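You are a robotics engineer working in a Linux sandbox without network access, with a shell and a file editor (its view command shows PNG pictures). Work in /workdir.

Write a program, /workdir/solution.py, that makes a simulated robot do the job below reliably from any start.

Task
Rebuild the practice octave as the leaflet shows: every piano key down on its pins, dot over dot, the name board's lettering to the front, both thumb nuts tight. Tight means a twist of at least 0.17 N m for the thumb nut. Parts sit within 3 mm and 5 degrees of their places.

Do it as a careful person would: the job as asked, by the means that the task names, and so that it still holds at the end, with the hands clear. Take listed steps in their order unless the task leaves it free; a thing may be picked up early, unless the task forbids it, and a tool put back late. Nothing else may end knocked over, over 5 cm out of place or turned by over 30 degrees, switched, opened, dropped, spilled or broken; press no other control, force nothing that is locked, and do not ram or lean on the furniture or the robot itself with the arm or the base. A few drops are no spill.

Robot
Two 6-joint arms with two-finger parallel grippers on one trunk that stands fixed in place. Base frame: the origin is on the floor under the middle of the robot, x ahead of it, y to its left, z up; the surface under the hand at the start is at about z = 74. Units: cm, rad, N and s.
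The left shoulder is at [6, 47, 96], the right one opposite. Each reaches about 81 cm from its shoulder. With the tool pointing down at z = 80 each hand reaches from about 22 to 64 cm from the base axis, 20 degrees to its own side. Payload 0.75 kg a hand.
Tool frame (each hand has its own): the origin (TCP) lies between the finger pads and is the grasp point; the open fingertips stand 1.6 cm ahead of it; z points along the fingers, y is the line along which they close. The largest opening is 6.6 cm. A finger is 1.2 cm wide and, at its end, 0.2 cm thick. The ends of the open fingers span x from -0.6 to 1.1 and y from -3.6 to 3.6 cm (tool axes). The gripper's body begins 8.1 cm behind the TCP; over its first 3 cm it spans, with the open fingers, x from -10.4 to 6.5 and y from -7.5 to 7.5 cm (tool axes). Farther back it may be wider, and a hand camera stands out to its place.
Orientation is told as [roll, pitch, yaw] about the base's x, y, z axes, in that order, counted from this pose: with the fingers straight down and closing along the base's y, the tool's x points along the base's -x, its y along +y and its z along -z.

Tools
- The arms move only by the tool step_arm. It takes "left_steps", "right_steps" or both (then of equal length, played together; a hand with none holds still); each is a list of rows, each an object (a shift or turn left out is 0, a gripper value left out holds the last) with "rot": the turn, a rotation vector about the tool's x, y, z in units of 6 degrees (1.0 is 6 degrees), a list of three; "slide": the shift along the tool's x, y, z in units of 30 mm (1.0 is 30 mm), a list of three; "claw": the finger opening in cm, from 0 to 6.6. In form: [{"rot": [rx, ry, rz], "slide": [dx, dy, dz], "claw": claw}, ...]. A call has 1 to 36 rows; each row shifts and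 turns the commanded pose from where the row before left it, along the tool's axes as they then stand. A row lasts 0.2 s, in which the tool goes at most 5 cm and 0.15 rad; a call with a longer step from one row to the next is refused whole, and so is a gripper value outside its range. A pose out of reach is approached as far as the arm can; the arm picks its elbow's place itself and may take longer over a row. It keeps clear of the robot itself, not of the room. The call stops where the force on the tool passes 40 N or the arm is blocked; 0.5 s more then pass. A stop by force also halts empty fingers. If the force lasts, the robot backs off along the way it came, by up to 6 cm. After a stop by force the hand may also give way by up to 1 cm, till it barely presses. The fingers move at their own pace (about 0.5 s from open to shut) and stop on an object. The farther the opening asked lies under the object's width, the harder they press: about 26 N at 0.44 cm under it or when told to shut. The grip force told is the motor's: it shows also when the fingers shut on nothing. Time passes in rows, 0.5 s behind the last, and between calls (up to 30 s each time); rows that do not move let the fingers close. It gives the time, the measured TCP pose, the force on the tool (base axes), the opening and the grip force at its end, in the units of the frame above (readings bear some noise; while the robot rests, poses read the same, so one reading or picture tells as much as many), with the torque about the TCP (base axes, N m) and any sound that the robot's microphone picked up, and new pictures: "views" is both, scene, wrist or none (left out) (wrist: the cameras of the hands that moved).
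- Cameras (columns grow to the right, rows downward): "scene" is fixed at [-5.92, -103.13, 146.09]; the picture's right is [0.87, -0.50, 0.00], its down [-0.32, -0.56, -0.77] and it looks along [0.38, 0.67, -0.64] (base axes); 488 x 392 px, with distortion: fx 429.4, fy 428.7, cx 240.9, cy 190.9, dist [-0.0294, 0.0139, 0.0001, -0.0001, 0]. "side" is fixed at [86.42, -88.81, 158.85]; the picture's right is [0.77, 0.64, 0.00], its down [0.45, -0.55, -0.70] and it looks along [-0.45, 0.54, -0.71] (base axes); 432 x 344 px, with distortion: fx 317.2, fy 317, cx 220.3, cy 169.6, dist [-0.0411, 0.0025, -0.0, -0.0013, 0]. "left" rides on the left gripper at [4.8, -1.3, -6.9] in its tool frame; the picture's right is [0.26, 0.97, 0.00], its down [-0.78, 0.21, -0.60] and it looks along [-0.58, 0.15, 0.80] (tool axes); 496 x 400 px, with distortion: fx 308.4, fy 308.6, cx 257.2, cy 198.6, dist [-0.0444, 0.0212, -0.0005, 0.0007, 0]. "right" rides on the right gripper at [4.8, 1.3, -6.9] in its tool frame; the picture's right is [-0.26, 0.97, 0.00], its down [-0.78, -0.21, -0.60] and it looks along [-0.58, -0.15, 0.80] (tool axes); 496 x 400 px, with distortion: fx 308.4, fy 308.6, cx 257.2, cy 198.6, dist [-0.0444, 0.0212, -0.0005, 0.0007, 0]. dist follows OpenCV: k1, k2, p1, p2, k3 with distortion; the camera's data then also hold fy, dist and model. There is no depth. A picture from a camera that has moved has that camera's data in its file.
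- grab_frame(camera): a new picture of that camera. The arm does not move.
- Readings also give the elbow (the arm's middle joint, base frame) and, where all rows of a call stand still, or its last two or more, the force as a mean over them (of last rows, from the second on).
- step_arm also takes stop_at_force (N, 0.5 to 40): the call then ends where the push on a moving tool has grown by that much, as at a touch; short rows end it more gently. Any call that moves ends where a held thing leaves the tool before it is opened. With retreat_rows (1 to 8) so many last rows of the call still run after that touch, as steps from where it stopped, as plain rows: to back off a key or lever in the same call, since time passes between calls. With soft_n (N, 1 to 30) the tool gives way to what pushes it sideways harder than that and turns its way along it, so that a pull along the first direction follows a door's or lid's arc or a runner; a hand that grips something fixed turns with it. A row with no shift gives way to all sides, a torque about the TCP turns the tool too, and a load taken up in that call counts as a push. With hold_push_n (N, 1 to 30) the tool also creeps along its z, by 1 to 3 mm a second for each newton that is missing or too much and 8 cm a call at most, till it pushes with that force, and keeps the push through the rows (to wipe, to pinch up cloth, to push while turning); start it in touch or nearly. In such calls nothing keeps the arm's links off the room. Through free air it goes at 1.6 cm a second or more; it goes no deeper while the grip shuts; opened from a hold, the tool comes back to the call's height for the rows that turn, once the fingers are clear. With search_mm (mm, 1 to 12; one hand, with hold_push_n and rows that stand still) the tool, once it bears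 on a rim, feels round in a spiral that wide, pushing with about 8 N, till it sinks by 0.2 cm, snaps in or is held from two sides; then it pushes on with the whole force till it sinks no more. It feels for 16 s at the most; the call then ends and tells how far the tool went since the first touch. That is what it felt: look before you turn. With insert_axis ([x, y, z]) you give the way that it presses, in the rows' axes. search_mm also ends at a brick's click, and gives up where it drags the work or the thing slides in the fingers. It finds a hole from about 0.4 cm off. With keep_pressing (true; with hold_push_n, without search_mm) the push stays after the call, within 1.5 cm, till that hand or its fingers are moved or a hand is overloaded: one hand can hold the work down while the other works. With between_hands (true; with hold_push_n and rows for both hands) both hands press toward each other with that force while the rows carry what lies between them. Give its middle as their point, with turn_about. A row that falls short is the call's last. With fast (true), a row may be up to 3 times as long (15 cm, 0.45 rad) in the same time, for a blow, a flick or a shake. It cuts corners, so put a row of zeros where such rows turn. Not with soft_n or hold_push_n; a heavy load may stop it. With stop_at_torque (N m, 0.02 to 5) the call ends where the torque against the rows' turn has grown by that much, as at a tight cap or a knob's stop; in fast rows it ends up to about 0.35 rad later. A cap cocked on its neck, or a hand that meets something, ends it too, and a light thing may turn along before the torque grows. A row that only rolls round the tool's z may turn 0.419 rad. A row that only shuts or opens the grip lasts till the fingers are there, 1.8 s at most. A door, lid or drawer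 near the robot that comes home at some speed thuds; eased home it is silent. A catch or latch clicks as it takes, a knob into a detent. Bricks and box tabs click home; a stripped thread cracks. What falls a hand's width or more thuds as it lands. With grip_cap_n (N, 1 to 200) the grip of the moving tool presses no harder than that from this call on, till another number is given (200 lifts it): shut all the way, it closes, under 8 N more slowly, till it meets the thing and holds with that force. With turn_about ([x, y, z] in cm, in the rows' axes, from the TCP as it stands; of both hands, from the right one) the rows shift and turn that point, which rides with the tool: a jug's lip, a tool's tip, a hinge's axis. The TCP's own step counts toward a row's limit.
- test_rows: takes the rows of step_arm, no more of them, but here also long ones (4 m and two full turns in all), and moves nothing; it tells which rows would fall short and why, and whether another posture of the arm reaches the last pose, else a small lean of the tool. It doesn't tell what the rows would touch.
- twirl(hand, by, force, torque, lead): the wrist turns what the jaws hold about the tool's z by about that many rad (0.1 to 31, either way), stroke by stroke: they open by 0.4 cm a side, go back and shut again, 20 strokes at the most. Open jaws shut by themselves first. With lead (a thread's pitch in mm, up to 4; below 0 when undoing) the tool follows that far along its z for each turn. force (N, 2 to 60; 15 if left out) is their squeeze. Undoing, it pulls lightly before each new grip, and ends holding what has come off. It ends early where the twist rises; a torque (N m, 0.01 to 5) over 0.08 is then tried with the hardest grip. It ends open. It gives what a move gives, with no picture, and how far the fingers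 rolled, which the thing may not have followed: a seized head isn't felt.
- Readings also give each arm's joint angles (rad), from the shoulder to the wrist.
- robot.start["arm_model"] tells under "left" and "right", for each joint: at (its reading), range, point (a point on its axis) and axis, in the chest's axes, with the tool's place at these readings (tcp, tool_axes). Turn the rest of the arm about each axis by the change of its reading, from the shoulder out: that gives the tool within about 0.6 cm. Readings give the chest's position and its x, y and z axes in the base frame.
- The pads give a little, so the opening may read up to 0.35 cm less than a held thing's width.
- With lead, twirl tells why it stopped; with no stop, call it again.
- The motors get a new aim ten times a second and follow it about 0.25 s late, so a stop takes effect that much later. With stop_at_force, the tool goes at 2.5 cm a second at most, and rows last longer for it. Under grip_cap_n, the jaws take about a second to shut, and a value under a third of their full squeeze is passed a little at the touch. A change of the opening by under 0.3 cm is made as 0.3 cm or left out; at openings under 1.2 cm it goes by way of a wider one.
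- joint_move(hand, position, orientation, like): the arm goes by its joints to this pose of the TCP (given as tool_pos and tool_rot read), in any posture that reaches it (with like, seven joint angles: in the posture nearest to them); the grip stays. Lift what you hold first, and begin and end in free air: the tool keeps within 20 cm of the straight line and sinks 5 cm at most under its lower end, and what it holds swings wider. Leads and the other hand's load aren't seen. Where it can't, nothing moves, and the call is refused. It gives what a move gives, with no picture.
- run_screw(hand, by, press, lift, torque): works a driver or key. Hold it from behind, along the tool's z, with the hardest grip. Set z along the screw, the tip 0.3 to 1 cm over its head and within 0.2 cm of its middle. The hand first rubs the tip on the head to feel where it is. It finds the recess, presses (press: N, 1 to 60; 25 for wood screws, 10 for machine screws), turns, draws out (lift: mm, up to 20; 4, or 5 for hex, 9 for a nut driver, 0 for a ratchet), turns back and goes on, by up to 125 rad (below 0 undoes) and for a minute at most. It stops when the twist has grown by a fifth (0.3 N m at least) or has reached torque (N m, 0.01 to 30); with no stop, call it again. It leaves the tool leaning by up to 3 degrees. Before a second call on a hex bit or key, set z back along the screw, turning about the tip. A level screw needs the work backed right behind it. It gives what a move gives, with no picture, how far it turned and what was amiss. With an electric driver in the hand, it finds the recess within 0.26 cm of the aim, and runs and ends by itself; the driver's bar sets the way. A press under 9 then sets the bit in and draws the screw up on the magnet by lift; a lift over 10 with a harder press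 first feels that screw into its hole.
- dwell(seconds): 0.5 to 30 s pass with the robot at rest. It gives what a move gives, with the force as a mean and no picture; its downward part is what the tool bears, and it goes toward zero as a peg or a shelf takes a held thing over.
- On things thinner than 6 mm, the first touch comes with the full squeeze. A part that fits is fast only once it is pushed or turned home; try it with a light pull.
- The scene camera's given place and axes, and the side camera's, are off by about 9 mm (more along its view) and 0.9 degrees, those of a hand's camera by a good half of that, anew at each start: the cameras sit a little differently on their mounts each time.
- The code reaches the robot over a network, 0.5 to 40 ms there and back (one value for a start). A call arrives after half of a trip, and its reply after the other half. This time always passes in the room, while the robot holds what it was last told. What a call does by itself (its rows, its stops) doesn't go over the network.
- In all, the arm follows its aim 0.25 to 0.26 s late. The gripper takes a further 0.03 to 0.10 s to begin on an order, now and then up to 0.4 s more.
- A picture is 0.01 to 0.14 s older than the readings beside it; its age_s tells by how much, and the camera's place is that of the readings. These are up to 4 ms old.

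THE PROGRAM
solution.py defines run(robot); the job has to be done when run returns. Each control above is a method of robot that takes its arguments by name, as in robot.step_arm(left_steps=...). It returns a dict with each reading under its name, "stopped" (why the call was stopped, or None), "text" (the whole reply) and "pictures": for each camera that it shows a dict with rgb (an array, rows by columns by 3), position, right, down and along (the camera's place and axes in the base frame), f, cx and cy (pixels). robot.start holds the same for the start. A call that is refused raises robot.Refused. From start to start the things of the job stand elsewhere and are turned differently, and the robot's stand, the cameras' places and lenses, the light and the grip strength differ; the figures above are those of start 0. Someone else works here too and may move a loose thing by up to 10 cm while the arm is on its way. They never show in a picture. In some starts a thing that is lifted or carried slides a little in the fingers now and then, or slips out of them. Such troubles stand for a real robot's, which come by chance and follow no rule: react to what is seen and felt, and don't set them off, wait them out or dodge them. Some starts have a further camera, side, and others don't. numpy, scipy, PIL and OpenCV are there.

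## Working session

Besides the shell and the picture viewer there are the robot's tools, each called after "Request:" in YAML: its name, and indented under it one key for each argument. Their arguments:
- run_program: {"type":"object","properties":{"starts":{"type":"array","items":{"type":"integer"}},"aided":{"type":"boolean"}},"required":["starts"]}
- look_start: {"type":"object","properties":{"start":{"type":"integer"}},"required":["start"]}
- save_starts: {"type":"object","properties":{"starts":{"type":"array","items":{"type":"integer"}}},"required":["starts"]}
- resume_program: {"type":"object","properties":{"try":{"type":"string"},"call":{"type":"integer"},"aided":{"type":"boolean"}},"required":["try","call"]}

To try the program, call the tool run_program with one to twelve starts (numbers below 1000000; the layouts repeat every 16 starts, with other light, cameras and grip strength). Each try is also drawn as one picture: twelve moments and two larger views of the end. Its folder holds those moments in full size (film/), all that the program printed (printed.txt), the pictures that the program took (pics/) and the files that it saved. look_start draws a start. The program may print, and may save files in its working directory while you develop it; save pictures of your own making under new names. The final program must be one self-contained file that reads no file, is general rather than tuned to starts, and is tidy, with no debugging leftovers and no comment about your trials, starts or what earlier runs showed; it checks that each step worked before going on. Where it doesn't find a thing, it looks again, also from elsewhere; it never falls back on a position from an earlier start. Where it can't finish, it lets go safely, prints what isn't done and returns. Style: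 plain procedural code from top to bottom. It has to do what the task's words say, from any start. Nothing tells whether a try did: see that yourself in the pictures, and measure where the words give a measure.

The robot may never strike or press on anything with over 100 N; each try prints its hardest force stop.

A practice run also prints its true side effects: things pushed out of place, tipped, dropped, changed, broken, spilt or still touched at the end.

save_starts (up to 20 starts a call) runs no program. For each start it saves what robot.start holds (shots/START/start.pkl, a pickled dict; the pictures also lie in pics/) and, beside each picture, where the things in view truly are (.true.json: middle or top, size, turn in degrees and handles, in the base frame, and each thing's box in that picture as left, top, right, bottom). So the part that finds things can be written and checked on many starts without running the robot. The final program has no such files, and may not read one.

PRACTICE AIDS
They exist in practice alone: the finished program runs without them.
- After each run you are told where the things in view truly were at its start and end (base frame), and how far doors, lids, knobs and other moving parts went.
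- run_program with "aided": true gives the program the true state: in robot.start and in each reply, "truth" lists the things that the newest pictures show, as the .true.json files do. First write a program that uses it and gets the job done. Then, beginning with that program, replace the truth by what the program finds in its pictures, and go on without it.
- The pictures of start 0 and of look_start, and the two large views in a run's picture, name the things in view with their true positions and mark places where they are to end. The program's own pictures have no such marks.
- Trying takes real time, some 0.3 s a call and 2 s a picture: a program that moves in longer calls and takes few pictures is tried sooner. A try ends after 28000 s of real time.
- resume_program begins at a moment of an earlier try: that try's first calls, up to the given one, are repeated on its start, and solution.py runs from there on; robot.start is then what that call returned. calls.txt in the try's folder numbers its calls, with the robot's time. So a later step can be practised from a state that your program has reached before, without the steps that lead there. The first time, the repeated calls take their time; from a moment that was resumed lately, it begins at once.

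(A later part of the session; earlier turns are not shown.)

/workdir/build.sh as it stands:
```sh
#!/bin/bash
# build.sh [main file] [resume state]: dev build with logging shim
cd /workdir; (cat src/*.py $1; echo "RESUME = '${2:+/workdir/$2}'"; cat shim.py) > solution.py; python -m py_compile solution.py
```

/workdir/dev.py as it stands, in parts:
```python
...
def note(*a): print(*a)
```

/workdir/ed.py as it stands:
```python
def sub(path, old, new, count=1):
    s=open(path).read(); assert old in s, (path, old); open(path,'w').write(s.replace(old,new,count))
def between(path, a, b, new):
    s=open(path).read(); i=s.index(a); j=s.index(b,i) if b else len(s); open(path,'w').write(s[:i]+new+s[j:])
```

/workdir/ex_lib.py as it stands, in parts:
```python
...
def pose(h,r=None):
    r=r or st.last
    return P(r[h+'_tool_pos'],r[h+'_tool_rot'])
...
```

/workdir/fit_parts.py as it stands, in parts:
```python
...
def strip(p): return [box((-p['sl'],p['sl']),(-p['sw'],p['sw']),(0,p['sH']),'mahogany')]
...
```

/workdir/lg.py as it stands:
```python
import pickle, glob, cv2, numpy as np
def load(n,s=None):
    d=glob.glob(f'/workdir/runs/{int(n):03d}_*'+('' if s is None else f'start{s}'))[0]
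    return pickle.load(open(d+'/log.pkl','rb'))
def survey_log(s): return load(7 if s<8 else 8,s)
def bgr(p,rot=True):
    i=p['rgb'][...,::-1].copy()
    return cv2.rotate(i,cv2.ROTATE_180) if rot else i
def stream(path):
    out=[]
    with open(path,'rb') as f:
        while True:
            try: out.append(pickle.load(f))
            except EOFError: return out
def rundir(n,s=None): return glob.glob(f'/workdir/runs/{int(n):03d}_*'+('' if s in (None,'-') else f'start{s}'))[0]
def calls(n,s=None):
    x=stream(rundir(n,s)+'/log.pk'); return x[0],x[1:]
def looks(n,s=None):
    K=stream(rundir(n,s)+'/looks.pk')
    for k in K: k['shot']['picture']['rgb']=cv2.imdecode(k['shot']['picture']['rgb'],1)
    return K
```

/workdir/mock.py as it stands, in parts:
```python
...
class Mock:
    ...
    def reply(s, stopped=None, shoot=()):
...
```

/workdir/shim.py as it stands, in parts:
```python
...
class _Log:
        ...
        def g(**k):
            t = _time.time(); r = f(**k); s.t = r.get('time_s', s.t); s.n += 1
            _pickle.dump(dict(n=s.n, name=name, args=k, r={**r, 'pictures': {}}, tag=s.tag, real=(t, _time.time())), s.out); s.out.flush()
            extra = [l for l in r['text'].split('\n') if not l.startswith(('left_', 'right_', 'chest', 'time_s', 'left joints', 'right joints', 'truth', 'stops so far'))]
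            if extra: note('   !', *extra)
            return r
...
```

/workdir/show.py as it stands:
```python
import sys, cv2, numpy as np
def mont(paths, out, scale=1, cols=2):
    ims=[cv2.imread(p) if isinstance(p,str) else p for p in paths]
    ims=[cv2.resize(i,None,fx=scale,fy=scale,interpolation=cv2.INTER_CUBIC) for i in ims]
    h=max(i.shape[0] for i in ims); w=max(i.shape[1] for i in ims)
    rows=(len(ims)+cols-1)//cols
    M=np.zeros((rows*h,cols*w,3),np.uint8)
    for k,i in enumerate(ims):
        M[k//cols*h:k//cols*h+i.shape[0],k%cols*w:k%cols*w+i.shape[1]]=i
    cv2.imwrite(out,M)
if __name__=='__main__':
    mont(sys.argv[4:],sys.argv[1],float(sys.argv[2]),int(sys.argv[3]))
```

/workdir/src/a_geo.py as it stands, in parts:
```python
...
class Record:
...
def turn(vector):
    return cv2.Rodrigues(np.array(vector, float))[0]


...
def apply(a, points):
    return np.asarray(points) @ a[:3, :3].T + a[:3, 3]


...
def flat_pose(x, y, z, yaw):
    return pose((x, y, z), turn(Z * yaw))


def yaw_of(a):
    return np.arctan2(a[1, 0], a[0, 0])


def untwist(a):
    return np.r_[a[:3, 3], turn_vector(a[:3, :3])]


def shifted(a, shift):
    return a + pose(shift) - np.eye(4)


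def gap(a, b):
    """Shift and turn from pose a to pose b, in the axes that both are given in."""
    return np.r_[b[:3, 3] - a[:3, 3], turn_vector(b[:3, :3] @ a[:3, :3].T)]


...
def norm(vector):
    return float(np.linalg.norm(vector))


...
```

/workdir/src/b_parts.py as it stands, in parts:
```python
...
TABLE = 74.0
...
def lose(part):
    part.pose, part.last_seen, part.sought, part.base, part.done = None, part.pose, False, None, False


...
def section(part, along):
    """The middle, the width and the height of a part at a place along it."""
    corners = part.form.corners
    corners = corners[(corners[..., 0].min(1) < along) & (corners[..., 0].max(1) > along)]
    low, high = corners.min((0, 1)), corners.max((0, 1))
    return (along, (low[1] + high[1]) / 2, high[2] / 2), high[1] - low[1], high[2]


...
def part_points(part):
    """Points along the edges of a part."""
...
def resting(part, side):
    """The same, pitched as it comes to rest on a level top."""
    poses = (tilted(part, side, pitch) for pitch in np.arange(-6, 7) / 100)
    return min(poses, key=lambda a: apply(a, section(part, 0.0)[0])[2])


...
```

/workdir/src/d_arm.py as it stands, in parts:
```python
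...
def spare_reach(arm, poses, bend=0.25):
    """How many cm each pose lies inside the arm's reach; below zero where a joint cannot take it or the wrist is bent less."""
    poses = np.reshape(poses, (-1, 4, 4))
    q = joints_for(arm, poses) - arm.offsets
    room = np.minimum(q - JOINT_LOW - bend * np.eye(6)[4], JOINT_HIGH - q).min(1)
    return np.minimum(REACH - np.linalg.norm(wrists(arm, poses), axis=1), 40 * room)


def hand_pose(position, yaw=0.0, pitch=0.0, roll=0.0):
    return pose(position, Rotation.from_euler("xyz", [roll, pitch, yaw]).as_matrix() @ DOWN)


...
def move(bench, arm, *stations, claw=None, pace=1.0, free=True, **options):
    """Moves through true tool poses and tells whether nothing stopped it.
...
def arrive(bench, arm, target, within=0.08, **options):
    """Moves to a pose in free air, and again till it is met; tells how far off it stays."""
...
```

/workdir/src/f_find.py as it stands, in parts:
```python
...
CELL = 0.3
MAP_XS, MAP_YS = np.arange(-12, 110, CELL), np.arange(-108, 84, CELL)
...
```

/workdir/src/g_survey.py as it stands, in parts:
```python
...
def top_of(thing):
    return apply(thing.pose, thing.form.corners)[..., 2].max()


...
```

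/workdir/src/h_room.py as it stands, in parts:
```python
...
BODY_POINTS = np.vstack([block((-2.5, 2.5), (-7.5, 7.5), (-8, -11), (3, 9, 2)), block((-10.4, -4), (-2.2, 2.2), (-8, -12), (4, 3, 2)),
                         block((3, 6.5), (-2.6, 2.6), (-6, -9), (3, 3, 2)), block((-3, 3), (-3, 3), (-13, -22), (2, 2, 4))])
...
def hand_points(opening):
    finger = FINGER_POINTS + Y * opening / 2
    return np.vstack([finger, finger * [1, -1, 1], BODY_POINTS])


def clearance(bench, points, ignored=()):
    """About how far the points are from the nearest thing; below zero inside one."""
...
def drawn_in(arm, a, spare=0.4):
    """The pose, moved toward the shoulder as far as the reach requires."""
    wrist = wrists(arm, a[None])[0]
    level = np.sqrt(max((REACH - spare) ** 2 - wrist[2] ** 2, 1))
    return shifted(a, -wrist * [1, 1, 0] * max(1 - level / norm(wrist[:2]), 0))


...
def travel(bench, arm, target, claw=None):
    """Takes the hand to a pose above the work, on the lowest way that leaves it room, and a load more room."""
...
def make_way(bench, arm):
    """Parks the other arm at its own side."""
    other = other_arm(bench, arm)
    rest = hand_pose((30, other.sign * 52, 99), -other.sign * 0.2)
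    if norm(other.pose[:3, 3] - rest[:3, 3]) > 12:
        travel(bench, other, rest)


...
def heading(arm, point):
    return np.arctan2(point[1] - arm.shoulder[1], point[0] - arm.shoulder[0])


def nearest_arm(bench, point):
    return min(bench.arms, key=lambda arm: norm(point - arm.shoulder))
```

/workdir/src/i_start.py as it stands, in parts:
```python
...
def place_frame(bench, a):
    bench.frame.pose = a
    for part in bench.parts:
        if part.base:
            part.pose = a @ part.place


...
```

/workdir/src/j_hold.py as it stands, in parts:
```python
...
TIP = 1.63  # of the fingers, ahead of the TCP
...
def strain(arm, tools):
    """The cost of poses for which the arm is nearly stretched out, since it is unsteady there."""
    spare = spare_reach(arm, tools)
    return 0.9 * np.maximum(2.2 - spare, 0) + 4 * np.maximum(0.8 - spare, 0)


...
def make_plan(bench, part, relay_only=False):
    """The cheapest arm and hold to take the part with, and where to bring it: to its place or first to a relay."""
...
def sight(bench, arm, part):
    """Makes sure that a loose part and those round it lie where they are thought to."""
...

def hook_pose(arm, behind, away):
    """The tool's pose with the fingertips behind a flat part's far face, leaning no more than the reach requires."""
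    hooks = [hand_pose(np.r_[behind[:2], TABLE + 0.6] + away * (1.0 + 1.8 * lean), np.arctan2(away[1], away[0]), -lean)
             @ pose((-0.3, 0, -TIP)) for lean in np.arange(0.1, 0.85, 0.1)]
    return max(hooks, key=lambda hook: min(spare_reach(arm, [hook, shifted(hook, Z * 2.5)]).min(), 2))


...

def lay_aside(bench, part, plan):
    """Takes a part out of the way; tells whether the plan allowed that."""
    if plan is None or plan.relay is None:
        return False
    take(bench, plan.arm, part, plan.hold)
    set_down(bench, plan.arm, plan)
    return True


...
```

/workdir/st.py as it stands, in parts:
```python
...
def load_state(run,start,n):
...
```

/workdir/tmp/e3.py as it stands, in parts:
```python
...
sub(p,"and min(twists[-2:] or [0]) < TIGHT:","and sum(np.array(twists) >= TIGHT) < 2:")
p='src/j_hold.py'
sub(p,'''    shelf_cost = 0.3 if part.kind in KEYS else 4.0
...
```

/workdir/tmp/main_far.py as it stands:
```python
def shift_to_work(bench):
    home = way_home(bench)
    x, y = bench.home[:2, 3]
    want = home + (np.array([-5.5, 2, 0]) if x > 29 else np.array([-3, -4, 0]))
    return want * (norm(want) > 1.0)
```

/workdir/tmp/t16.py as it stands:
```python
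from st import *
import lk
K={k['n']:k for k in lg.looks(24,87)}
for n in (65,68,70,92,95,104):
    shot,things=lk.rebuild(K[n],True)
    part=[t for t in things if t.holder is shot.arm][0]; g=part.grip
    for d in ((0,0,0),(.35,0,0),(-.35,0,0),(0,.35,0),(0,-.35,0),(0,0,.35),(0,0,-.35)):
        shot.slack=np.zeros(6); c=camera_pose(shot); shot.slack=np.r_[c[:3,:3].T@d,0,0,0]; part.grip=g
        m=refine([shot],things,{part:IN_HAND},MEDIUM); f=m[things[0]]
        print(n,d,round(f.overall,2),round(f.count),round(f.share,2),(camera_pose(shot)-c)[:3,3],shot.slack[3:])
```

View /workdir/tmp/a.png

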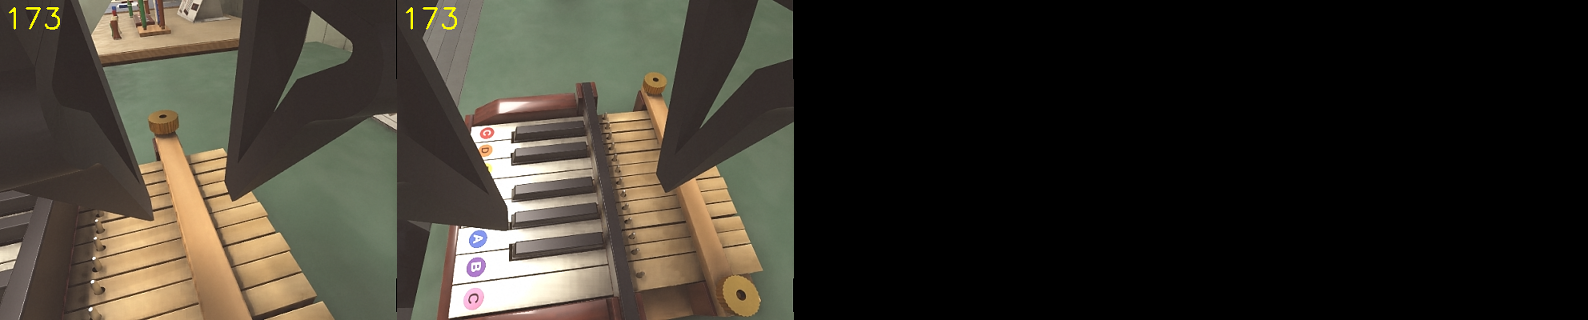

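```bash
cd /workdir; cp -r src tmp/src_v36; cat ed.py; cat > tmp/e67.py <<'EOF'
from ed import *
s=open('src/j_hold.py').read()
a=s.index('def hook_pose('); b=s.index('def lay_aside(')
new='''def hook_pose(arm, behind, away, yaw):
    """The tool's pose with the fingertips behind a point of a part's far edge, leaning no more than the reach requires."""
    hooks = [hand_pose(np.r_[behind[:2], TABLE + 0.6] + away * (1.0 + (behind[2] - TABLE + 0.5) * lean), yaw, -lean)
             @ pose((-0.3, 0, -TIP)) for lean in np.arange(0.1, 0.85, 0.1)]
    return max(hooks, key=lambda hook: min(spare_reach(arm, [hook, shifted(hook, Z * 2.5)]).min(), 2))


def hooking_ways(bench, part):
    """Ways to hook the fingers behind a part: open at its middle, or else shut and as near to its middle as the reach allows."""
    points, length = apply(part.pose, part_points(part)), part.form.high[0]
    middle = np.r_[points[:, :2].mean(0), top_of(part)]
    ways = [(min(length, 6.6), 0), *((0, share * max(length - 1.5, 0)) for share in (0, 0.3, -0.3, 0.55, -0.55, 0.8, -0.8, 1, -1))]
    for (opening, along), arm in itertools.product(ways, bench.arms):
        away = turn(Z * (heading(arm, middle) if part.kind == "nut" else yaw_of(part.pose) + np.pi / 2)) @ X
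        away *= np.sign(away @ (middle - arm.shoulder))
        behind = middle + along * np.cross(Z, away) + away * ((points - middle) @ away).max()
        yaw = np.arctan2(away[1], away[0]) if opening else heading(arm, behind)
        hook = hook_pose(arm, behind, away, yaw)
        hand = apply(hook, hand_points(opening))
        if spare_reach(arm, hook)[0] > -0.3 and clearance(bench, hand, [part]) > 0.2:
            pull = free_pull(bench, part, np.vstack([points, hand]), away, 7 if along else 11)
            if norm(pull) > 1.5:
                yield Record(arm=arm, opening=opening, away=away, pull=pull, start=hook,
                             end=hook_pose(arm, behind + pull - away * 0.8, away, yaw))


def free_pull(bench, part, points, away, most):
    """How these points of a part and a hand can be drawn farthest against the direction away without meeting anything."""
    pulls = [way * next((length for length in range(1, most) if clearance(bench, points + way * (length + 1.8), [part]) < 0.6), most)
             for way in (turn(Z * angle) @ -away for angle in (0, 0.2, -0.2, 0.4, -0.4))]
    return min(pulls, key=lambda pull: pull @ away)


def draw_near(bench, part):
    """Hooks the fingers behind a low part that lies too far off and draws it nearer; tells whether that could be done."""
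    far = min(norm((part.pose[:3, 3] - arm.shoulder)[:2]) for arm in bench.arms) > 57
    way = next(hooking_ways(bench, part), None) if far and top_of(part) < TABLE + 2.6 else None
    if way is None:
        return False
    arm, back = way.arm, shifted(way.end, way.away * 0.7)
    note("draw near", part.name, arm.side, way.opening, way.pull, way.start[:3, 3], spare_reach(arm, way.start))
    make_way(bench, arm)
    travel(bench, arm, drawn_in(arm, shifted(way.start, Z * 5 - way.away * 3)), claw=6.6)
    sight(bench, arm, part)
    arrive(bench, arm, shifted(way.start, Z * 2.5), 0.3, claw=way.opening)
    arrive(bench, arm, way.start, 0.2, pace=0.3)
    move(bench, arm, way.end, pace=0.2, free=False)
    move(bench, arm, drawn_in(arm, back, 0.1), drawn_in(arm, shifted(back, Z * 4), 1.5), pace=0.4)
    part.pose = shifted(part.pose, way.pull)
    lose(part)
    return True


'''
open('src/j_hold.py','w').write(s[:a]+new+s[b:])
EOF
python - < tmp/e67.py; cat dev.py | head -20
cat > tmp/t12.py <<'EOF'
from st import *
import dev
bench=load_state(36,174,758); p=bench.parts[16]; p.pose=p.last_seen
print(untwist(p.pose), top_of(p), p.form.low, p.form.high)
for w in hooking_ways(bench,p): print(w.arm.side,w.opening,w.away,w.pull,w.start[:3,3],spare_reach(w.arm,w.start),clearance(bench,apply(w.start,hand_points(w.opening))))
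for q in bench.parts[12:19]: print(q.name,q.form.low,q.form.high)
EOF
python - < tmp/t12.py
```

```text
def sub(path, old, new, count=1):
    s=open(path).read(); assert old in s, (path, old); open(path,'w').write(s.replace(old,new,count))
def between(path, a, b, new):
    s=open(path).read(); i=s.index(a); j=s.index(b,i) if b else len(s); open(path,'w').write(s[:i]+new+s[j:])
import sys,os,pickle,glob,time
import __main__
for f in sorted(glob.glob('/workdir/src/*.py')): exec(compile(open(f).read(),f,'exec'))
from show import mont
from lg import load,bgr,survey_log
np.set_printoptions(precision=3,suppress=True,linewidth=170)
def campose(p): 
    return pose(p['position'],Rotation.from_matrix(np.array([p['right'],p['down'],p['along']]).T).as_matrix())
def overlay(pic,bodies,sought=None,scale=2,rot=True,masks=(),spacing=2.5,crop=None,up=np.array([0,0,-1.])):
    im=cv2.resize(bgr(pic,False),None,fx=scale,fy=scale,interpolation=cv2.INTER_CUBIC)
    s=find_edges(pic,bodies,range(len(bodies)) if sought is None else sought,3,up,spacing,masks)
    if len(s.flat):
        r,w=assign(s,np.zeros(len(s.flat)),1.0)
        c,rr=to_pixels(pic,s.flat)
        for a,b,ww in zip(c,rr,w): cv2.circle(im,(int((a+.5)*scale*16-8),int((b+.5)*scale*16-8)),10,(255,255,0) if ww>0.4 else (255,0,255),-1,cv2.LINE_AA,4)
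    if crop: im=im[crop[1]*scale:crop[3]*scale,crop[0]*scale:crop[2]*scale]
    return cv2.rotate(im,cv2.ROTATE_180) if rot else im
Record.__module__='dev'

def shot_overlay(shot,things,scale=2,**k):
[64.751  9.796 74.5    1.205  1.215  1.215] 75.00003275796487 [-11.125  -0.5     0.12 ] [11.125  0.5    3.4  ]
left 0 [ 1.     0.008 -0.   ] [-7.    -0.058  0.   ] [69.486 13.193 75.951] [-0.259] 0.24906457890431
left 0 [ 1.     0.008 -0.   ] [-7.    -0.058  0.   ] [69.453 15.574 75.951] [1.381] 0.24906222225243368
left 0 [ 1.     0.008 -0.   ] [-7.    -0.058  0.   ] [69.396 17.892 76.04 ] [2.44] 0.3910326883045969
left 0 [ 1.     0.008 -0.   ] [-7.    -0.058  0.   ] [69.371 19.798 76.04 ] [3.861] 0.39307971580766443
black key [-10.65  -0.62   0.13] [10.62  0.62  2.95]
cheek block [-5.95  -1.185  0.13 ] [5.95  1.185 4.4  ]
cheek block [-5.95  -1.185  0.13 ] [5.95  1.185 4.4  ]
front strip [-11.925  -0.55    0.13 ] [11.925  0.55   2.2  ]
name board [-11.125  -0.5     0.12 ] [11.125  0.5    3.4  ]
rail [-11.9    -0.875   0.13 ] [11.9    0.875  1.205]
thumb nut [-1.227 -1.227 -0.005] [1.227 1.227 1.455]
```

```bash
cd /workdir; cat > tmp/e68.py <<'EOF'
from ed import *
f='src/j_hold.py'
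sub(f,'''                yield Record(arm=arm, opening=opening, away=away, pull=pull, start=hook,
                             end=hook_pose(arm, behind + pull - away * 0.8, away, yaw))
''','''                end = hook_pose(arm, behind + pull - away * 0.8, away, yaw)
                cost = 0.3 * abs(along) + 4 * (not opening) + strain(arm, hook)[0] + 0.3 * pull @ away
                yield Record(arm=arm, opening=opening, away=away, pull=pull, start=hook, end=end, cost=cost)
''')
sub(f,'''    way = next(hooking_ways(bench, part), None) if far and top_of(part) < TABLE + 2.6 else None
    if way is None:
        return False
    arm, back''','''    ways = list(hooking_ways(bench, part)) if far and top_of(part) < TABLE + 2.6 else []
    if not ways:
        return False
    way = min(ways, key=lambda way: way.cost)
    arm, back''')
sub(f,'"""Ways to hook the fingers behind a part: open at its middle, or else shut and as near to its middle as the reach allows."""','"""Ways to hook the fingers behind a part and pull: open at its middle, or shut anywhere along it, which also turns it."""')
EOF
python - < tmp/e68.py
cat > tmp/t13.py <<'EOF'
# coverage of far fallen parts: quasi-static pull model
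from st import *
import dev
N=[]; dev.note=lambda *a: N.append(a)
bench=load_state(36,174,758); rng=np.random.default_rng(int(sys.argv[1]))
for q in bench.parts[16:]: q.pose=None
res={}
t0=time.time()
while time.time()-t0<270:
    k=rng.choice([16,16,15,17,14,3]); p=bench.parts[k]; keep=(p.pose,p.base); p.base=None; later=[(q,q.pose,q.base) for q in bench.parts[k+1:]]
    for q,_,_ in later: q.pose=None; q.base=None
    arm=bench.arms[rng.integers(2)]; r=rng.uniform(62,77); h=-arm.sign*rng.uniform(0,.75); xy=arm.shoulder[:2]+r*np.array([np.cos(h),np.sin(h)])
    side=rng.choice([1,3]); yaw=rng.choice([np.pi/2+rng.normal()*.2,rng.uniform(0,np.pi)])
    p.pose=flat_pose(*xy,TABLE,yaw)@resting(p,side); mid=apply(p.pose,part_points(p)).mean(0); p.pose=shifted(p.pose,np.r_[xy-mid[:2],0])
    if clearance(bench,apply(p.pose,part_points(p)),[p])>0.3:
        log=[]
        for n in range(5):
            plan=make_plan(bench,p)
            if plan: log.append('ok%.0f'%plan.cost); break
            ways=list(hooking_ways(bench,p))
            if not ways: log.append('NONE'); break
            w=min(ways,key=lambda w:w.cost); mid=apply(p.pose,part_points(p)).mean(0); u=np.cross(Z,w.away); e=0 if w.opening else (w.start[:3,3]-mid)@u; c2=(p.form.high[0]*.6)**2
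            d=norm(w.pull)-1.2; s=c2/(c2+e*e); ang=np.clip(d*e/(c2+e*e),-.8,.8)
            p.pose=pose(mid+w.pull/norm(w.pull)*d*s,turn(Z*ang))@pose(-mid)@p.pose; log.append('%s%.0f'%('O' if w.opening else 'S',e))
        print(p.kind,'r%.0f'%min(norm(xy-a.shoulder[:2]) for a in bench.arms),xy.round(0),'rel%.1f'%abs((yaw-h+np.pi/2)%np.pi-np.pi/2),*log,flush=True)
    p.pose,p.base=keep
    for q,a,b in later: q.pose,q.base=a,b
EOF
cp tmp/t13.py t13.py; (OMP_NUM_THREADS=1 python t13.py 1 > tmp/o0.txt 2>&1 & OMP_NUM_THREADS=1 python t13.py 2 > tmp/o1.txt 2>&1; wait); rm t13.py; cat tmp/o[01].txt | wc -l; grep -c "ok[0-9]*$" tmp/o[01].txt; grep -vh "ok[0-9]*$" tmp/o[01].txt | sort | head -70
```

```text
3333
tmp/o0.txt:1298
tmp/o1.txt:1339
cheek r63 [69. 47.] rel0.1 NONE
cheek r68 [ 64. -11.] rel1.4 NONE
cheek r68 [ 73. -35.] rel1.5 NONE
cheek r68 [ 74. -41.] rel1.5 NONE
cheek r68 [ 74. -46.] rel1.5 NONE
cheek r68 [71. 25.] rel1.4 NONE
cheek r68 [74. 37.] rel1.5 NONE
cheek r68 [74. 42.] rel1.5 NONE
cheek r69 [ 68. -16.] rel1.3 NONE
cheek r69 [ 72. -28.] rel1.3 NONE
cheek r69 [ 74. -40.] rel1.6 NONE
cheek r69 [ 75. -42.] rel1.4 NONE
cheek r69 [70. 21.] rel1.3 NONE
cheek r69 [70. 21.] rel1.3 NONE
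cheek r69 [73. 31.] rel1.3 NONE
cheek r70 [ 68. -14.] rel1.4 NONE
cheek r70 [ 69. -17.] rel1.2 NONE
cheek r70 [ 71. -19.] rel1.1 NONE
cheek r70 [ 74. -28.] rel1.5 NONE
cheek r70 [ 75. -35.] rel1.4 NONE
cheek r70 [ 75. -36.] rel1.4 NONE
cheek r70 [ 75. -38.] rel1.1 NONE
cheek r70 [ 75. -39.] rel1.3 NONE
cheek r70 [ 76. -42.] rel1.4 NONE
cheek r70 [ 76. -45.] rel1.5 NONE
cheek r70 [ 76. -47.] rel1.5 NONE
cheek r70 [75. 35.] rel1.5 NONE
cheek r70 [75. 36.] rel1.4 NONE
cheek r70 [75. 36.] rel1.5 NONE
cheek r70 [75. 41.] rel1.5 NONE
cheek r70 [76. 38.] rel1.4 NONE
cheek r70 [76. 39.] rel1.5 NONE
cheek r71 [ 67. -11.] rel1.2 NONE
cheek r71 [ 68. -13.] rel1.1 NONE
cheek r71 [ 69. -14.] rel1.5 NONE
cheek r71 [ 71. -18.] rel1.1 NONE
cheek r71 [ 75. -29.] rel1.5 NONE
cheek r71 [ 76. -39.] rel1.3 NONE
cheek r71 [ 77. -39.] rel1.1 NONE
cheek r71 [ 77. -40.] rel1.3 NONE
cheek r71 [64. -6.] rel1.1 NONE
cheek r71 [66. -9.] rel1.4 NONE
cheek r71 [68. 12.] rel1.3 NONE
cheek r71 [69. 15.] rel1.2 NONE
cheek r71 [73. 22.] rel1.2 NONE
cheek r71 [75. 27.] rel1.1 NONE
cheek r71 [75. 32.] rel1.5 NONE
cheek r71 [76. 31.] rel1.2 NONE
cheek r71 [76. 38.] rel1.3 NONE
cheek r71 [76. 42.] rel1.5 NONE
cheek r71 [77. 39.] rel1.4 NONE
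cheek r71 [77. 43.] rel1.2 NONE
cheek r72 [ 71. -16.] rel1.4 NONE
cheek r72 [ 71. -18.] rel1.0 NONE
cheek r72 [ 73. -19.] rel1.0 NONE
cheek r72 [ 74. -24.] rel1.4 NONE
cheek r72 [ 74. -25.] rel1.3 NONE
cheek r72 [ 75. -27.] rel1.2 NONE
cheek r72 [ 76. -27.] rel1.3 NONE
cheek r72 [ 76. -27.] rel1.5 NONE
cheek r72 [ 77. -39.] rel1.1 NONE
cheek r72 [ 78. -40.] rel1.2 NONE
cheek r72 [63. -2.] rel0.8 NONE
cheek r72 [66. -7.] rel1.1 NONE
cheek r72 [69. 12.] rel1.3 NONE
cheek r72 [70. 15.] rel1.1 NONE
cheek r72 [71. 17.] rel1.3 NONE
cheek r72 [74. 24.] rel1.4 NONE
cheek r72 [76. 29.] rel1.5 NONE
cheek r72 [77. 35.] rel1.1 NONE
```

```bash
cd /workdir; cat > tmp/t14.py <<'EOF'
import re,collections
T=collections.defaultdict(lambda:[0,0])
for f in ('tmp/o0.txt','tmp/o1.txt'):
    for l in open(f):
        m=re.match(r'(\w+) r(\d+) .*rel([\d.]+) (.*)',l)
        if not m: print(l.strip()); continue
        k,r,rel,log=m.groups(); key=(k,'rad' if float(rel)<.5 else 'obl' if float(rel)<1.05 else 'tan',min(int(r)//2*2,76)); T[key][1]+=1; T[key][0]+=log.split()[-1].startswith('ok')
for k in sorted({k[:2] for k in T}): print(k,' '.join('%d:%3.0f%%'%(r,100*T[k+(r,)][0]/max(T[k+(r,)][1],1)) for r in range(62,77,2)))
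EOF
python tmp/t14.py; grep -h "^name\|^strip\|^rail" tmp/o[01].txt | grep -v "ok[0-9]*$" | grep -E "r6|r7[01]" | head -30
```

```text
('cheek', 'obl') 62:100% 64:100% 66:100% 68:100% 70:100% 72: 73% 74: 31% 76: 21%
('cheek', 'rad') 62: 83% 64:100% 66:100% 68:100% 70:100% 72:100% 74:100% 76: 50%
('cheek', 'tan') 62:100% 64:100% 66:100% 68: 55% 70: 12% 72: 13% 74:  3% 76:  0%
('name', 'obl') 62: 98% 64:100% 66:100% 68:100% 70:100% 72: 96% 74: 88% 76: 22%
('name', 'rad') 62:100% 64: 96% 66: 90% 68: 88% 70: 96% 72:100% 74:100% 76:100%
('name', 'tan') 62:100% 64: 98% 66: 97% 68: 95% 70: 58% 72: 22% 74:  7% 76:  5%
('rail', 'obl') 62:100% 64:100% 66:100% 68:100% 70:100% 72:100% 74:100% 76: 25%
('rail', 'rad') 62:100% 64:100% 66:100% 68:100% 70:100% 72:100% 74:100% 76:100%
('rail', 'tan') 62:100% 64:100% 66:100% 68:100% 70:100% 72: 60% 74: 18% 76:  0%
('strip', 'obl') 62:100% 64:100% 66:100% 68:100% 70:100% 72:100% 74: 93% 76: 23%
('strip', 'rad') 62:100% 64: 90% 66: 90% 68:100% 70:100% 72:100% 74:100% 76:100%
('strip', 'tan') 62:100% 64:100% 66:100% 68: 97% 70: 80% 72: 35% 74:  5% 76:  5%
('white', 'obl') 62:100% 64:100% 66:100% 68:100% 70:100% 72:100% 74: 93% 76: 83%
('white', 'rad') 62:100% 64:100% 66: 89% 68:100% 70:100% 72:100% 74:100% 76:100%
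('white', 'tan') 62:100% 64:100% 66:100% 68:100% 70: 89% 72: 56% 74: 36% 76: 23%
name r66 [60. -9.] rel1.2 NONE
name r71 [ 74. -28.] rel1.5 NONE
name r67 [ 63. -11.] rel1.6 O0 NONE
name r70 [ 75. -40.] rel1.5 NONE
strip r71 [ 76. -35.] rel1.4 NONE
name r71 [ 77. -36.] rel1.5 NONE
strip r71 [73. 22.] rel1.4 NONE
strip r66 [72. 45.] rel0.3 NONE
name r71 [ 69. -15.] rel1.3 NONE
strip r64 [70. 46.] rel0.1 NONE
name r69 [ 74. -33.] rel1.6 NONE
name r71 [ 73. -25.] rel1.4 NONE
name r67 [73. 41.] rel0.1 NONE
name r70 [76. 45.] rel0.2 NONE
name r70 [ 74. -28.] rel1.5 NONE
strip r71 [ 77. -45.] rel1.5 NONE
name r70 [ 75. -34.] rel1.5 NONE
name r70 [68. 13.] rel1.4 NONE
name r69 [ 72. -27.] rel1.5 NONE
name r69 [75. 40.] rel1.1 NONE
name r71 [ 69. -15.] rel1.5 NONE
name r71 [ 75. -33.] rel1.5 NONE
name r71 [ 68. -11.] rel1.3 NONE
name r66 [72. 47.] rel0.1 NONE
name r70 [ 74. -32.] rel1.6 NONE
name r70 [73. 27.] rel1.5 NONE
name r71 [ 77. -46.] rel1.4 NONE
name r67 [73. 46.] rel0.0 NONE
name r71 [76. 32.] rel1.3 NONE
name r71 [72. 20.] rel1.3 NONE
```

```bash
cd /workdir; cat > tmp/t15.py <<'EOF'
import glob,re,collections
tot=collections.Counter(); sl=collections.Counter(); runs=0
for f in sorted(glob.glob('runs/0[23]*_start*/notes.txt')):
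    if int(f[5:8])<27 or f[5:8] in('034','035'): continue
    runs+=1; last=None; g=None
    for l in open(f):
        m=re.match(r'\[(\d+) t=(\d+)\] (.*)',l)
        if not m: continue
        n,t,r=int(m[1]),int(m[2]),m[3]
        if r.startswith('=='): last=r; k=re.match(r'== (.*) (left|right) (\S+) (\S+) (\S+)',r); kind=re.sub(r'.* key','key',k[1]); tot[kind,abs(float(k[5]))>0]+=1
        if r.startswith('gripped'): g=(n,t)
        if 'slipped out' in r: print(f[5:17],n-g[0],t-g[1],last[3:]); sl[kind,abs(float(k[5]))>0]+=1
print(runs,{k:(sl[k],v) for k,v in sorted(tot.items())})
EOF
python tmp/t15.py
```

```text
027_start88/ 1 2 red key right 0.0 0 0 False
027_start88/ 3 5 blue key right 0.0 0 0 False
027_start88/ 3 6 purple key right 0.0 0 0 False
027_start88/ 3 4 thumb nut right 1.8 -0.2 0 True
027_start88/ 1 1 thumb nut right 0.0 0 0 False
027_start90/ 1 1 purple key left 1.42 0 0 True
027_start90/ 1 2 name board right 0.0 0 0 False
027_start91/ 3 5 red key right 0.0 0 0 False
027_start91/ 1 2 name board right 0.0 0 0 False
027_start93/ 1 2 orange key left 0.6 -0.2 0 False
027_start95/ 1 2 pink key right 0.0 0 0 False
027_start96/ 1 1 cheek block right 0.0 0 0 False
028_start101 3 5 black key left 1.61 0 0 True
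028_start101 1 2 black key right 0.45 0.15 0 False
028_start101 1 1 black key right 0.0 0 0 False
028_start102 1 2 cheek block right 0.45 0.15 0 False
028_start109 1 2 orange key left 0.6 -0.2 0 False
028_start110 1 2 purple key right 0.0 0 0 False
028_start110 3 5 black key right 0.0 0 0 False
028_start110 3 7 black key right 0.0 0 0 False
028_start112 3 5 black key right 0.0 0 0 False
028_start112 1 2 front strip right 0.0 0 0 False
028_start112 1 2 name board left 2.56 -0.6 0 True
028_start112 1 2 name board right 0.0 0 0 False
028_start99/ 1 1 pink key right 0.0 0 0 False
029_start104 1 2 black key right 0.0 0 0 False
029_start105 1 1 yellow key right 0.0 0 0 False
029_start105 1 2 name board left 3.85 -0.6 0.15 True
029_start114 1 2 pink key right 0.0 0 0 False
029_start114 3 6 pink key right 0.3 -0.1 0 False
029_start114 1 2 black key right 0.0 0 0 False
029_start116 1 1 green key left 1.07 -0.3 0 False
029_start116 3 6 green key left 2.2 0.15 0 True
029_start116 1 2 cheek block left 0.0 0 0 False
029_start118 1 2 red key right 0.0 0 0 False
030_start120 3 6 orange key left 1.64 0 0 True
030_start120 1 2 cheek block right 5.24 -0.75 0.3 True
030_start120 1 2 name board left 2.33 0.45 0 True
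030_start125 3 5 purple key left 1.68 0 0 True
030_start125 3 5 purple key left 0.0 0 0 False
030_start125 1 2 black key right 0.0 0 0 False
030_start125 1 1 black key right 0.0 0 0 False
030_start125 3 6 name board left 0.9 -0.3 0 False
030_start127 1 2 purple key left 1.49 0 0 True
030_start127 1 2 rail right 0.0 0 0 False
030_start128 1 2 orange key left 1.48 0 0 True
030_start128 3 5 black key right 0.0 0 0 False
031_start132 1 2 purple key left 1.63 0 0 True
031_start134 1 2 black key right 0.3 -0.1 0 False
031_start134 1 2 cheek block right 0.45 0.15 0 False
031_start134 1 2 cheek block right 0.6 -0.2 0 False
031_start135 1 2 name board right 0.0 0 0 False
031_start138 1 2 purple key left 1.42 0 0 True
031_start140 1 2 front strip left 0.0 0 0 False
031_start141 3 5 green key left 1.35 -0.45 0 False
031_start141 1 2 purple key left 1.68 0 0 True
031_start141 3 5 pink key right 0.0 0 0 False
032_start143 1 2 front strip left 1.23 0.3 0 False
032_start147 1 1 black key right 0.35 0 0 False
032_start153 3 5 purple key left 1.5 0 0 True
032_start153 1 2 black key left 1.35 0 0 True
032_start153 3 4 cheek block right 3.28 -0.6 0 True
032_start153 1 2 name board left 3.85 -0.6 0.15 True
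036_start173 1 2 black key right 0.0 0 0 False
036_start173 1 2 front strip left 0.66 -0.2 0 False
036_start174 1 2 front strip right 0.0 0 0 False
036_start174 1 2 name board left 4.72 -0.45 0.3 True
72 {('cheek block', False): (6, 200), ('cheek block', True): (1, 45), ('front strip', False): (5, 92), ('front strip', True): (0, 24), ('key', False): (42, 1397), ('key', True): (0, 1), ('name board', False): (7, 114), ('name board', True): (3, 28), ('rail', False): (1, 68), ('rail', True): (0, 2), ('thumb nut', False): (2, 200)}
```

```bash
cd /workdir; cat > t13.py <<'EOF'
# far parts of the real layouts toppled either way: can they be got at?
from st import *
import dev
N=[]; dev.note=lambda *a: N.append(a)
LAY=pickle.load(open('tmp/layouts.pkl','rb')); bench=load_state(36,174,758); rng=np.random.default_rng(1)
leaf=((MAP_XS>84)[:,None]&(MAP_YS>-35)[None]&(MAP_YS<5)[None]).astype(np.uint8); bench.backdrop=cv2.distanceTransform(1-leaf,cv2.DIST_L2,5)*CELL
def solve(p):
    log=[]
    for n in range(5):
        plan=make_plan(bench,p)
        if plan: return log+['ok']
        ways=list(hooking_ways(bench,p))
        if not ways: return log+['NONE']
        w=min(ways,key=lambda w:w.cost); mid=apply(p.pose,part_points(p)).mean(0); u=np.cross(Z,w.away); e=0 if w.opening else (w.start[:3,3]-mid)@u; c2=(p.form.high[0]*.6)**2
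        d=norm(w.pull)-1.2; s=c2/(c2+e*e); ang=np.clip(d*e/(c2+e*e),-.8,.8)
        p.pose=pose(mid+w.pull/norm(w.pull)*d*s,turn(Z*ang))@pose(-mid)@p.pose; log.append('O' if w.opening else 'S')
    return log+['LOOP']
for L in eval(sys.argv[1]):
    f,poses=LAY[L]; bench.frame.pose=flat_pose(25,-22,TABLE,0) if 0 else f; bench.home=f
    for p,a in zip(bench.parts,poses): p.pose=a; p.base=None
    for p in bench.parts[:13]: p.base=bench.frame; p.pose=f@p.place
    place_frame(bench,shifted(f,shift_to_work(bench)) if L in(0,1,12,13,14) else f)
    for p in bench.parts[13:18]:
        a=p.pose; arm=nearest_arm(bench,a[:3,3]); r=norm((a[:3,3]-arm.shoulder)[:2])
        if r>60:
            out=[]
            for sgn,extra in itertools.product((1,-1),(0,1.5)):
                away=a[:3,1]*np.sign(a[:3,1]@(a[:3,3]-arm.shoulder)); h=p.form.high[2]
                p.pose=flat_pose(0,0,TABLE,yaw_of(a))@resting(p,1); mid=apply(p.pose,part_points(p)).mean(0)
                p.pose=shifted(p.pose,(a[:3,3]+sgn*away*(p.width/2+h/2+extra)-mid)*[1,1,0]); out.append(''.join(solve(p)))
            if any(o!='ok' for o in out): print(L,p.kind,'r%.0f'%r,a[:2,3].round(0),out,flush=True)
        p.base=bench.frame; p.pose=bench.frame.pose@p.place
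EOF
(OMP_NUM_THREADS=1 python t13.py "range(0,16,2)" > tmp/o0.txt 2>&1 & OMP_NUM_THREADS=1 python t13.py "range(1,16,2)" > tmp/o1.txt 2>&1; wait); mv t13.py tmp/t16.py; sort -n tmp/o[01].txt
```

```text
                                                                                                    ~~~~~^^^
    p.pose=shifted(p.pose,(a[:3,3]+sgn*away*(p.width/2+h/2+extra)-mid)*[1,1,0]); out.append(''.join(solve(p)))
    plan=make_plan(bench,p)
    raise Setback(f"the hands cannot get at the place of the {part.name}")
  File "/workdir/src/j_hold.py", line 157, in make_plan
  File "/workdir/t13.py", line 10, in solve
  File "/workdir/t13.py", line 30, in <module>
0 strip r69 [58. -2.] ['NONE', 'Sok', 'ok', 'ok']
Traceback (most recent call last):
dev.Setback: the hands cannot get at the place of the front strip
1 cheek r74 [67.  6.] ['NONE', 'NONE', 'NONE', 'NONE']
2 strip r65 [68. 26.] ['Ook', 'Ook', 'Ook', 'ok']
3 cheek r67 [61. -8.] ['ok', 'NONE', 'ok', 'ok']
3 name r63 [59. 14.] ['Ook', 'Ook', 'ok', 'ok']
4 cheek r74 [63. -0.] ['ok', 'ok', 'ok', 'NONE']
4 name r68 [70. 23.] ['NONE', 'NONE', 'Ook', 'Ook']
5 cheek r70 [63. -6.] ['NONE', 'NONE', 'ok', 'ok']
5 name r68 [64. 11.] ['NONE', 'NONE', 'Ook', 'Ook']
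6 cheek r67 [ 62. -10.] ['NONE', 'NONE', 'ok', 'ok']
6 name r65 [63. 15.] ['Sok', 'Sok', 'ok', 'ok']
7 cheek r64 [ 67. -30.] ['ok', 'NONE', 'ok', 'ok']
7 name r62 [61. 17.] ['Ook', 'Ook', 'ok', 'ok']
8 cheek r70 [63. -6.] ['NONE', 'NONE', 'ok', 'ok']
9 name r65 [64. 17.] ['Sok', 'Sok', 'ok', 'ok']
10 cheek r67 [60. -8.] ['NONE', 'NONE', 'ok', 'ok']
10 cheek r74 [69.  9.] ['ok', 'ok', 'NONE', 'NONE']
10 name r63 [59. 13.] ['ok', 'Ook', 'ok', 'ok']
12 cheek r68 [55. -1.] ['ok', 'ok', 'NONE', 'NONE']
13 cheek r72 [70. 14.] ['NONE', 'NONE', 'NONE', 'ok']
13 cheek r73 [67. -8.] ['NONE', 'NONE', 'ok', 'ok']
13 name r63 [64. 23.] ['Ook', 'Ook', 'ok', 'ok']
14 cheek r73 [ 78. -42.] ['NONE', 'NONE', 'NONE', 'Sok']
14 name r67 [62. 10.] ['Sok', 'Sok', 'Ook', 'ok']
14 strip r71 [68. 13.] ['SSNONE', 'SNONE', 'NONE', 'NONE']
```

```bash
cd /workdir; cat > tmp/e69.py <<'EOF'
from ed import *
f='src/j_hold.py'
between(f,'def hook_pose(','def lay_aside(','''def reach_out(arm, point, yaw, leeway):
    """The tool's pose with the fingertips at a point, leaning no more than the reach requires; leeway shifts it by each rad of lean."""
    poses = [hand_pose(point + leeway * lean, yaw, -lean) @ pose((-0.55, 0, -TIP)) for lean in np.arange(0.1, 1.05, 0.1)]
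    poses = [a for a in poses if apply(a, BODY_POINTS)[:, 2].min() > TABLE + 0.8]
    return max(poses, key=lambda a: min(spare_reach(arm, [a, shifted(a, Z * 2.5)]).min(), 2))


def drawing_ways(part, arm):
    """Where the fingertips can draw a part from: open and hooked behind its middle, or shut and pressed on its top."""
    centre, *sizes = section(part, 0.0)
    away = turn(Z * yaw_of(part.pose)) @ Y
    away *= np.sign(away @ (part.pose[:3, 3] - arm.shoulder))
    behind = apply(part.pose, centre) + away * (np.abs(away @ part.pose[:3, 1:3]) @ sizes / 2 + 0.9)
    if part.kind != "nut":
        yield Record(arm=arm, point=np.r_[behind[:2], TABLE + 0.5], away=away, leeway=away * (top_of(part) - TABLE + 0.5),
                     opening=min(part.form.high[0], 6.6), press=0, cost=0)
    for along in np.unique(np.linspace(-1, 1, 9) * max(part.form.high[0] - 1.5, 0)):
        centre, *sizes = section(part, along)
        point = apply(part.pose, centre) + Z * (np.abs(part.pose[2, 1:3]) @ sizes / 2 + 0.6)
        yield Record(arm=arm, point=point, away=turn(Z * heading(arm, point)) @ X, leeway=0 * X, opening=0, press=1.3,
                     cost=4 + 0.3 * abs(along))


def drawing_plan(bench, part):
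    """The best way to draw the part nearer, with the tool's poses at the start and at the end of a pull that meets nothing."""
    plans = []
    for way in (way for arm in bench.arms for way in drawing_ways(part, arm)):
        yaw = np.arctan2(way.away[1], way.away[0])
        way.start = reach_out(way.arm, way.point, yaw, way.leeway)
        hand = apply(way.start, hand_points(way.opening))
        if spare_reach(way.arm, way.start)[0] < -0.3 or clearance(bench, hand, [part]) < 0.2:
            continue
        moving = np.vstack([apply(part.pose, part_points(part)), hand])
        pulls = [line * next((length for length in range(1, 11) if clearance(bench, moving + line * (length + 1.8), [part]) < 0.6), 11)
                 for line in (turn(Z * angle) @ -way.away for angle in (0, 0.2, -0.2, 0.4, -0.4))]
        way.pull = min(pulls, key=lambda pull: pull @ way.away)
        way.end = reach_out(way.arm, way.point + way.pull - way.away * 0.8, yaw, way.leeway)
        way.cost += strain(way.arm, way.start)[0] + 0.3 * way.pull @ way.away
        plans += [way] * bool(norm(way.pull) > 1.5)
    return min(plans, key=lambda way: way.cost, default=None)


def draw_near(bench, part):
    """Draws a low part that lies too far off nearer with the fingertips; tells whether that could be done."""
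    far = min(norm((part.pose[:3, 3] - arm.shoulder)[:2]) for arm in bench.arms) > 57
    plan = drawing_plan(bench, part) if far and top_of(part) < TABLE + 2.6 else None
    if plan is None:
        return False
    arm, back = plan.arm, shifted(plan.end, plan.away * 0.7 * (not plan.press))
    note("draw near", part.name, arm.side, plan.opening, plan.pull, plan.start[:3, 3], spare_reach(arm, plan.start))
    make_way(bench, arm)
    travel(bench, arm, drawn_in(arm, shifted(plan.start, Z * 5 - plan.away * 3)), claw=6.6)
    sight(bench, arm, part)
    arrive(bench, arm, shifted(plan.start, Z * 2.5), 0.3, claw=plan.opening)
    arrive(bench, arm, plan.start, 0.2, pace=0.3)
    move(bench, arm, shifted(plan.start, -Z * plan.press), pace=0.2, free=False)
    note("pressing", gap(plan.start, arm.pose), bench.reply[arm.side + "_contact_force"])
    move(bench, arm, shifted(plan.end, -Z * plan.press), pace=0.2, free=False)
    note("drawn", gap(plan.end, arm.pose), bench.reply[arm.side + "_contact_force"])
    move(bench, arm, drawn_in(arm, back, 0.1), drawn_in(arm, shifted(back, Z * 4), 1.5), pace=0.4)
    part.pose = shifted(part.pose, plan.pull)
    lose(part)
    return True


''')
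EOF
python - < tmp/e69.py
cat > tmp/t12.py <<'EOF'
from st import *
import dev
bench=load_state(36,174,758); p=bench.parts[16]; p.pose=p.last_seen
w=drawing_plan(bench,p); print(w.arm.side,w.opening,w.away,w.pull,w.point,w.start[:3,3],w.start[:3,2],spare_reach(w.arm,w.start),clearance(bench,apply(w.start,hand_points(w.opening))))
import re
for st in (141,):
  pass
EOF
python - < tmp/t12.py; grep -l "draw near rail" runs/03[0-6]_*/notes.txt; cat main_cheek.py | head -40
```

```text
left 0 [ 0.852 -0.524  0.   ] [-9.369  5.764  0.   ] [66.451  9.81  75.6  ] [65.915 10.139 77.201] [ 0.549 -0.338 -0.765] [2.264] 0.438953630187072
runs/030_start125/notes.txt
runs/031_start141/notes.txt
runs/033_start157/notes.txt
runs/033_start161/notes.txt
runs/036_start173/notes.txt


def run(robot):
    bench = set_up(robot)
    if persist(bench, 3, survey):
        persist(bench, 2, complete_survey)
        persist(bench, 3, bring_frame_near)
        for part in bench.parts[13:15]:
            persist(bench, 12, advance, part)
    persist(bench, 3, park)
    print([part.name for part in bench.parts if part.done])
```

```bash
cd /workdir; ./build.sh main.py runs/036_start174/state_758.pkl; echo built
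```

```text
built
```

Request:
resume_program:
  try: "036_start174"
  call: 758

```text
start 174: the program ran to its end; ended at 2854 s after 533 calls; force stops 0; side effects: none; picture: runs/037_start174/film.png
truly, at the start (base frame, cm): red dot piano key middle [38.5, -35.9, 74.9], turned -91.0 degrees; orange dot piano key middle [42.2, 17.5, 74.9], turned -90.0 degrees; yellow dot piano key middle [39.1, -47.6, 74.9], turned -86.0 degrees; green dot piano key middle [34.3, 1.1, 74.9], turned -88.0 degrees; teal dot piano key middle [40.2, 27.3, 74.9], turned -97.0 degrees; blue dot piano key middle [39.7, -59.6, 74.9], turned -74.0 degrees; purple dot piano key middle [42.0, 12.0, 74.9], turned 91.0 degrees; pink dot piano key middle [39.9, -41.7, 74.9], turned -85.0 degrees; black piano key middle [39.8, 21.7, 75.5], turned -92.0 degrees; black piano key middle [38.3, 7.5, 75.5], turned -93.0 degrees; black piano key middle [34.3, -29.3, 75.5], turned -90.0 degrees; black piano key middle [38.7, -52.2, 75.5], turned -88.0 degrees; black piano key middle [46.1, 37.3, 75.5], turned 99.0 degrees; cheek block middle [62.4, -4.8, 76.2], turned 98.0 degrees; cheek block middle [78.6, -42.4, 76.2], turned 169.0 degrees; front strip middle [68.6, 12.4, 75.1], turned -89.0 degrees
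truly, at the end (base frame, cm): red dot piano key middle [37.4, -10.1, 77.8], turned -89.0 degrees; orange dot piano key middle [37.4, -12.5, 77.8], turned -90.0 degrees; yellow dot piano key middle [37.5, -14.8, 77.8], turned -90.0 degrees; green dot piano key middle [37.5, -17.2, 77.8], turned -90.0 degrees; teal dot piano key middle [37.5, -19.5, 77.8], turned -90.0 degrees; blue dot piano key middle [37.4, -21.8, 77.8], turned -89.0 degrees; purple dot piano key middle [37.5, -24.2, 77.8], turned -89.0 degrees; pink dot piano key middle [37.4, -26.5, 77.8], turned -90.0 degrees; black piano key middle [39.7, -13.9, 78.4], turned -90.0 degrees; black piano key middle [39.8, -18.0, 78.4], turned -90.0 degrees; black piano key middle [39.8, -20.7, 78.4], turned -90.0 degrees; black piano key middle [39.8, -23.3, 78.4], turned -90.0 degrees; black piano key middle [39.7, -11.1, 78.4], turned -90.0 degrees; cheek block middle [30.3, -7.7, 77.9], turned -90.0 degrees; cheek block middle [30.4, -29.1, 77.9], turned -90.0 degrees; front strip middle [23.6, -18.5, 76.8], turned -90.0 degrees
The octave is rebuilt and both thumb nuts are tight.
```

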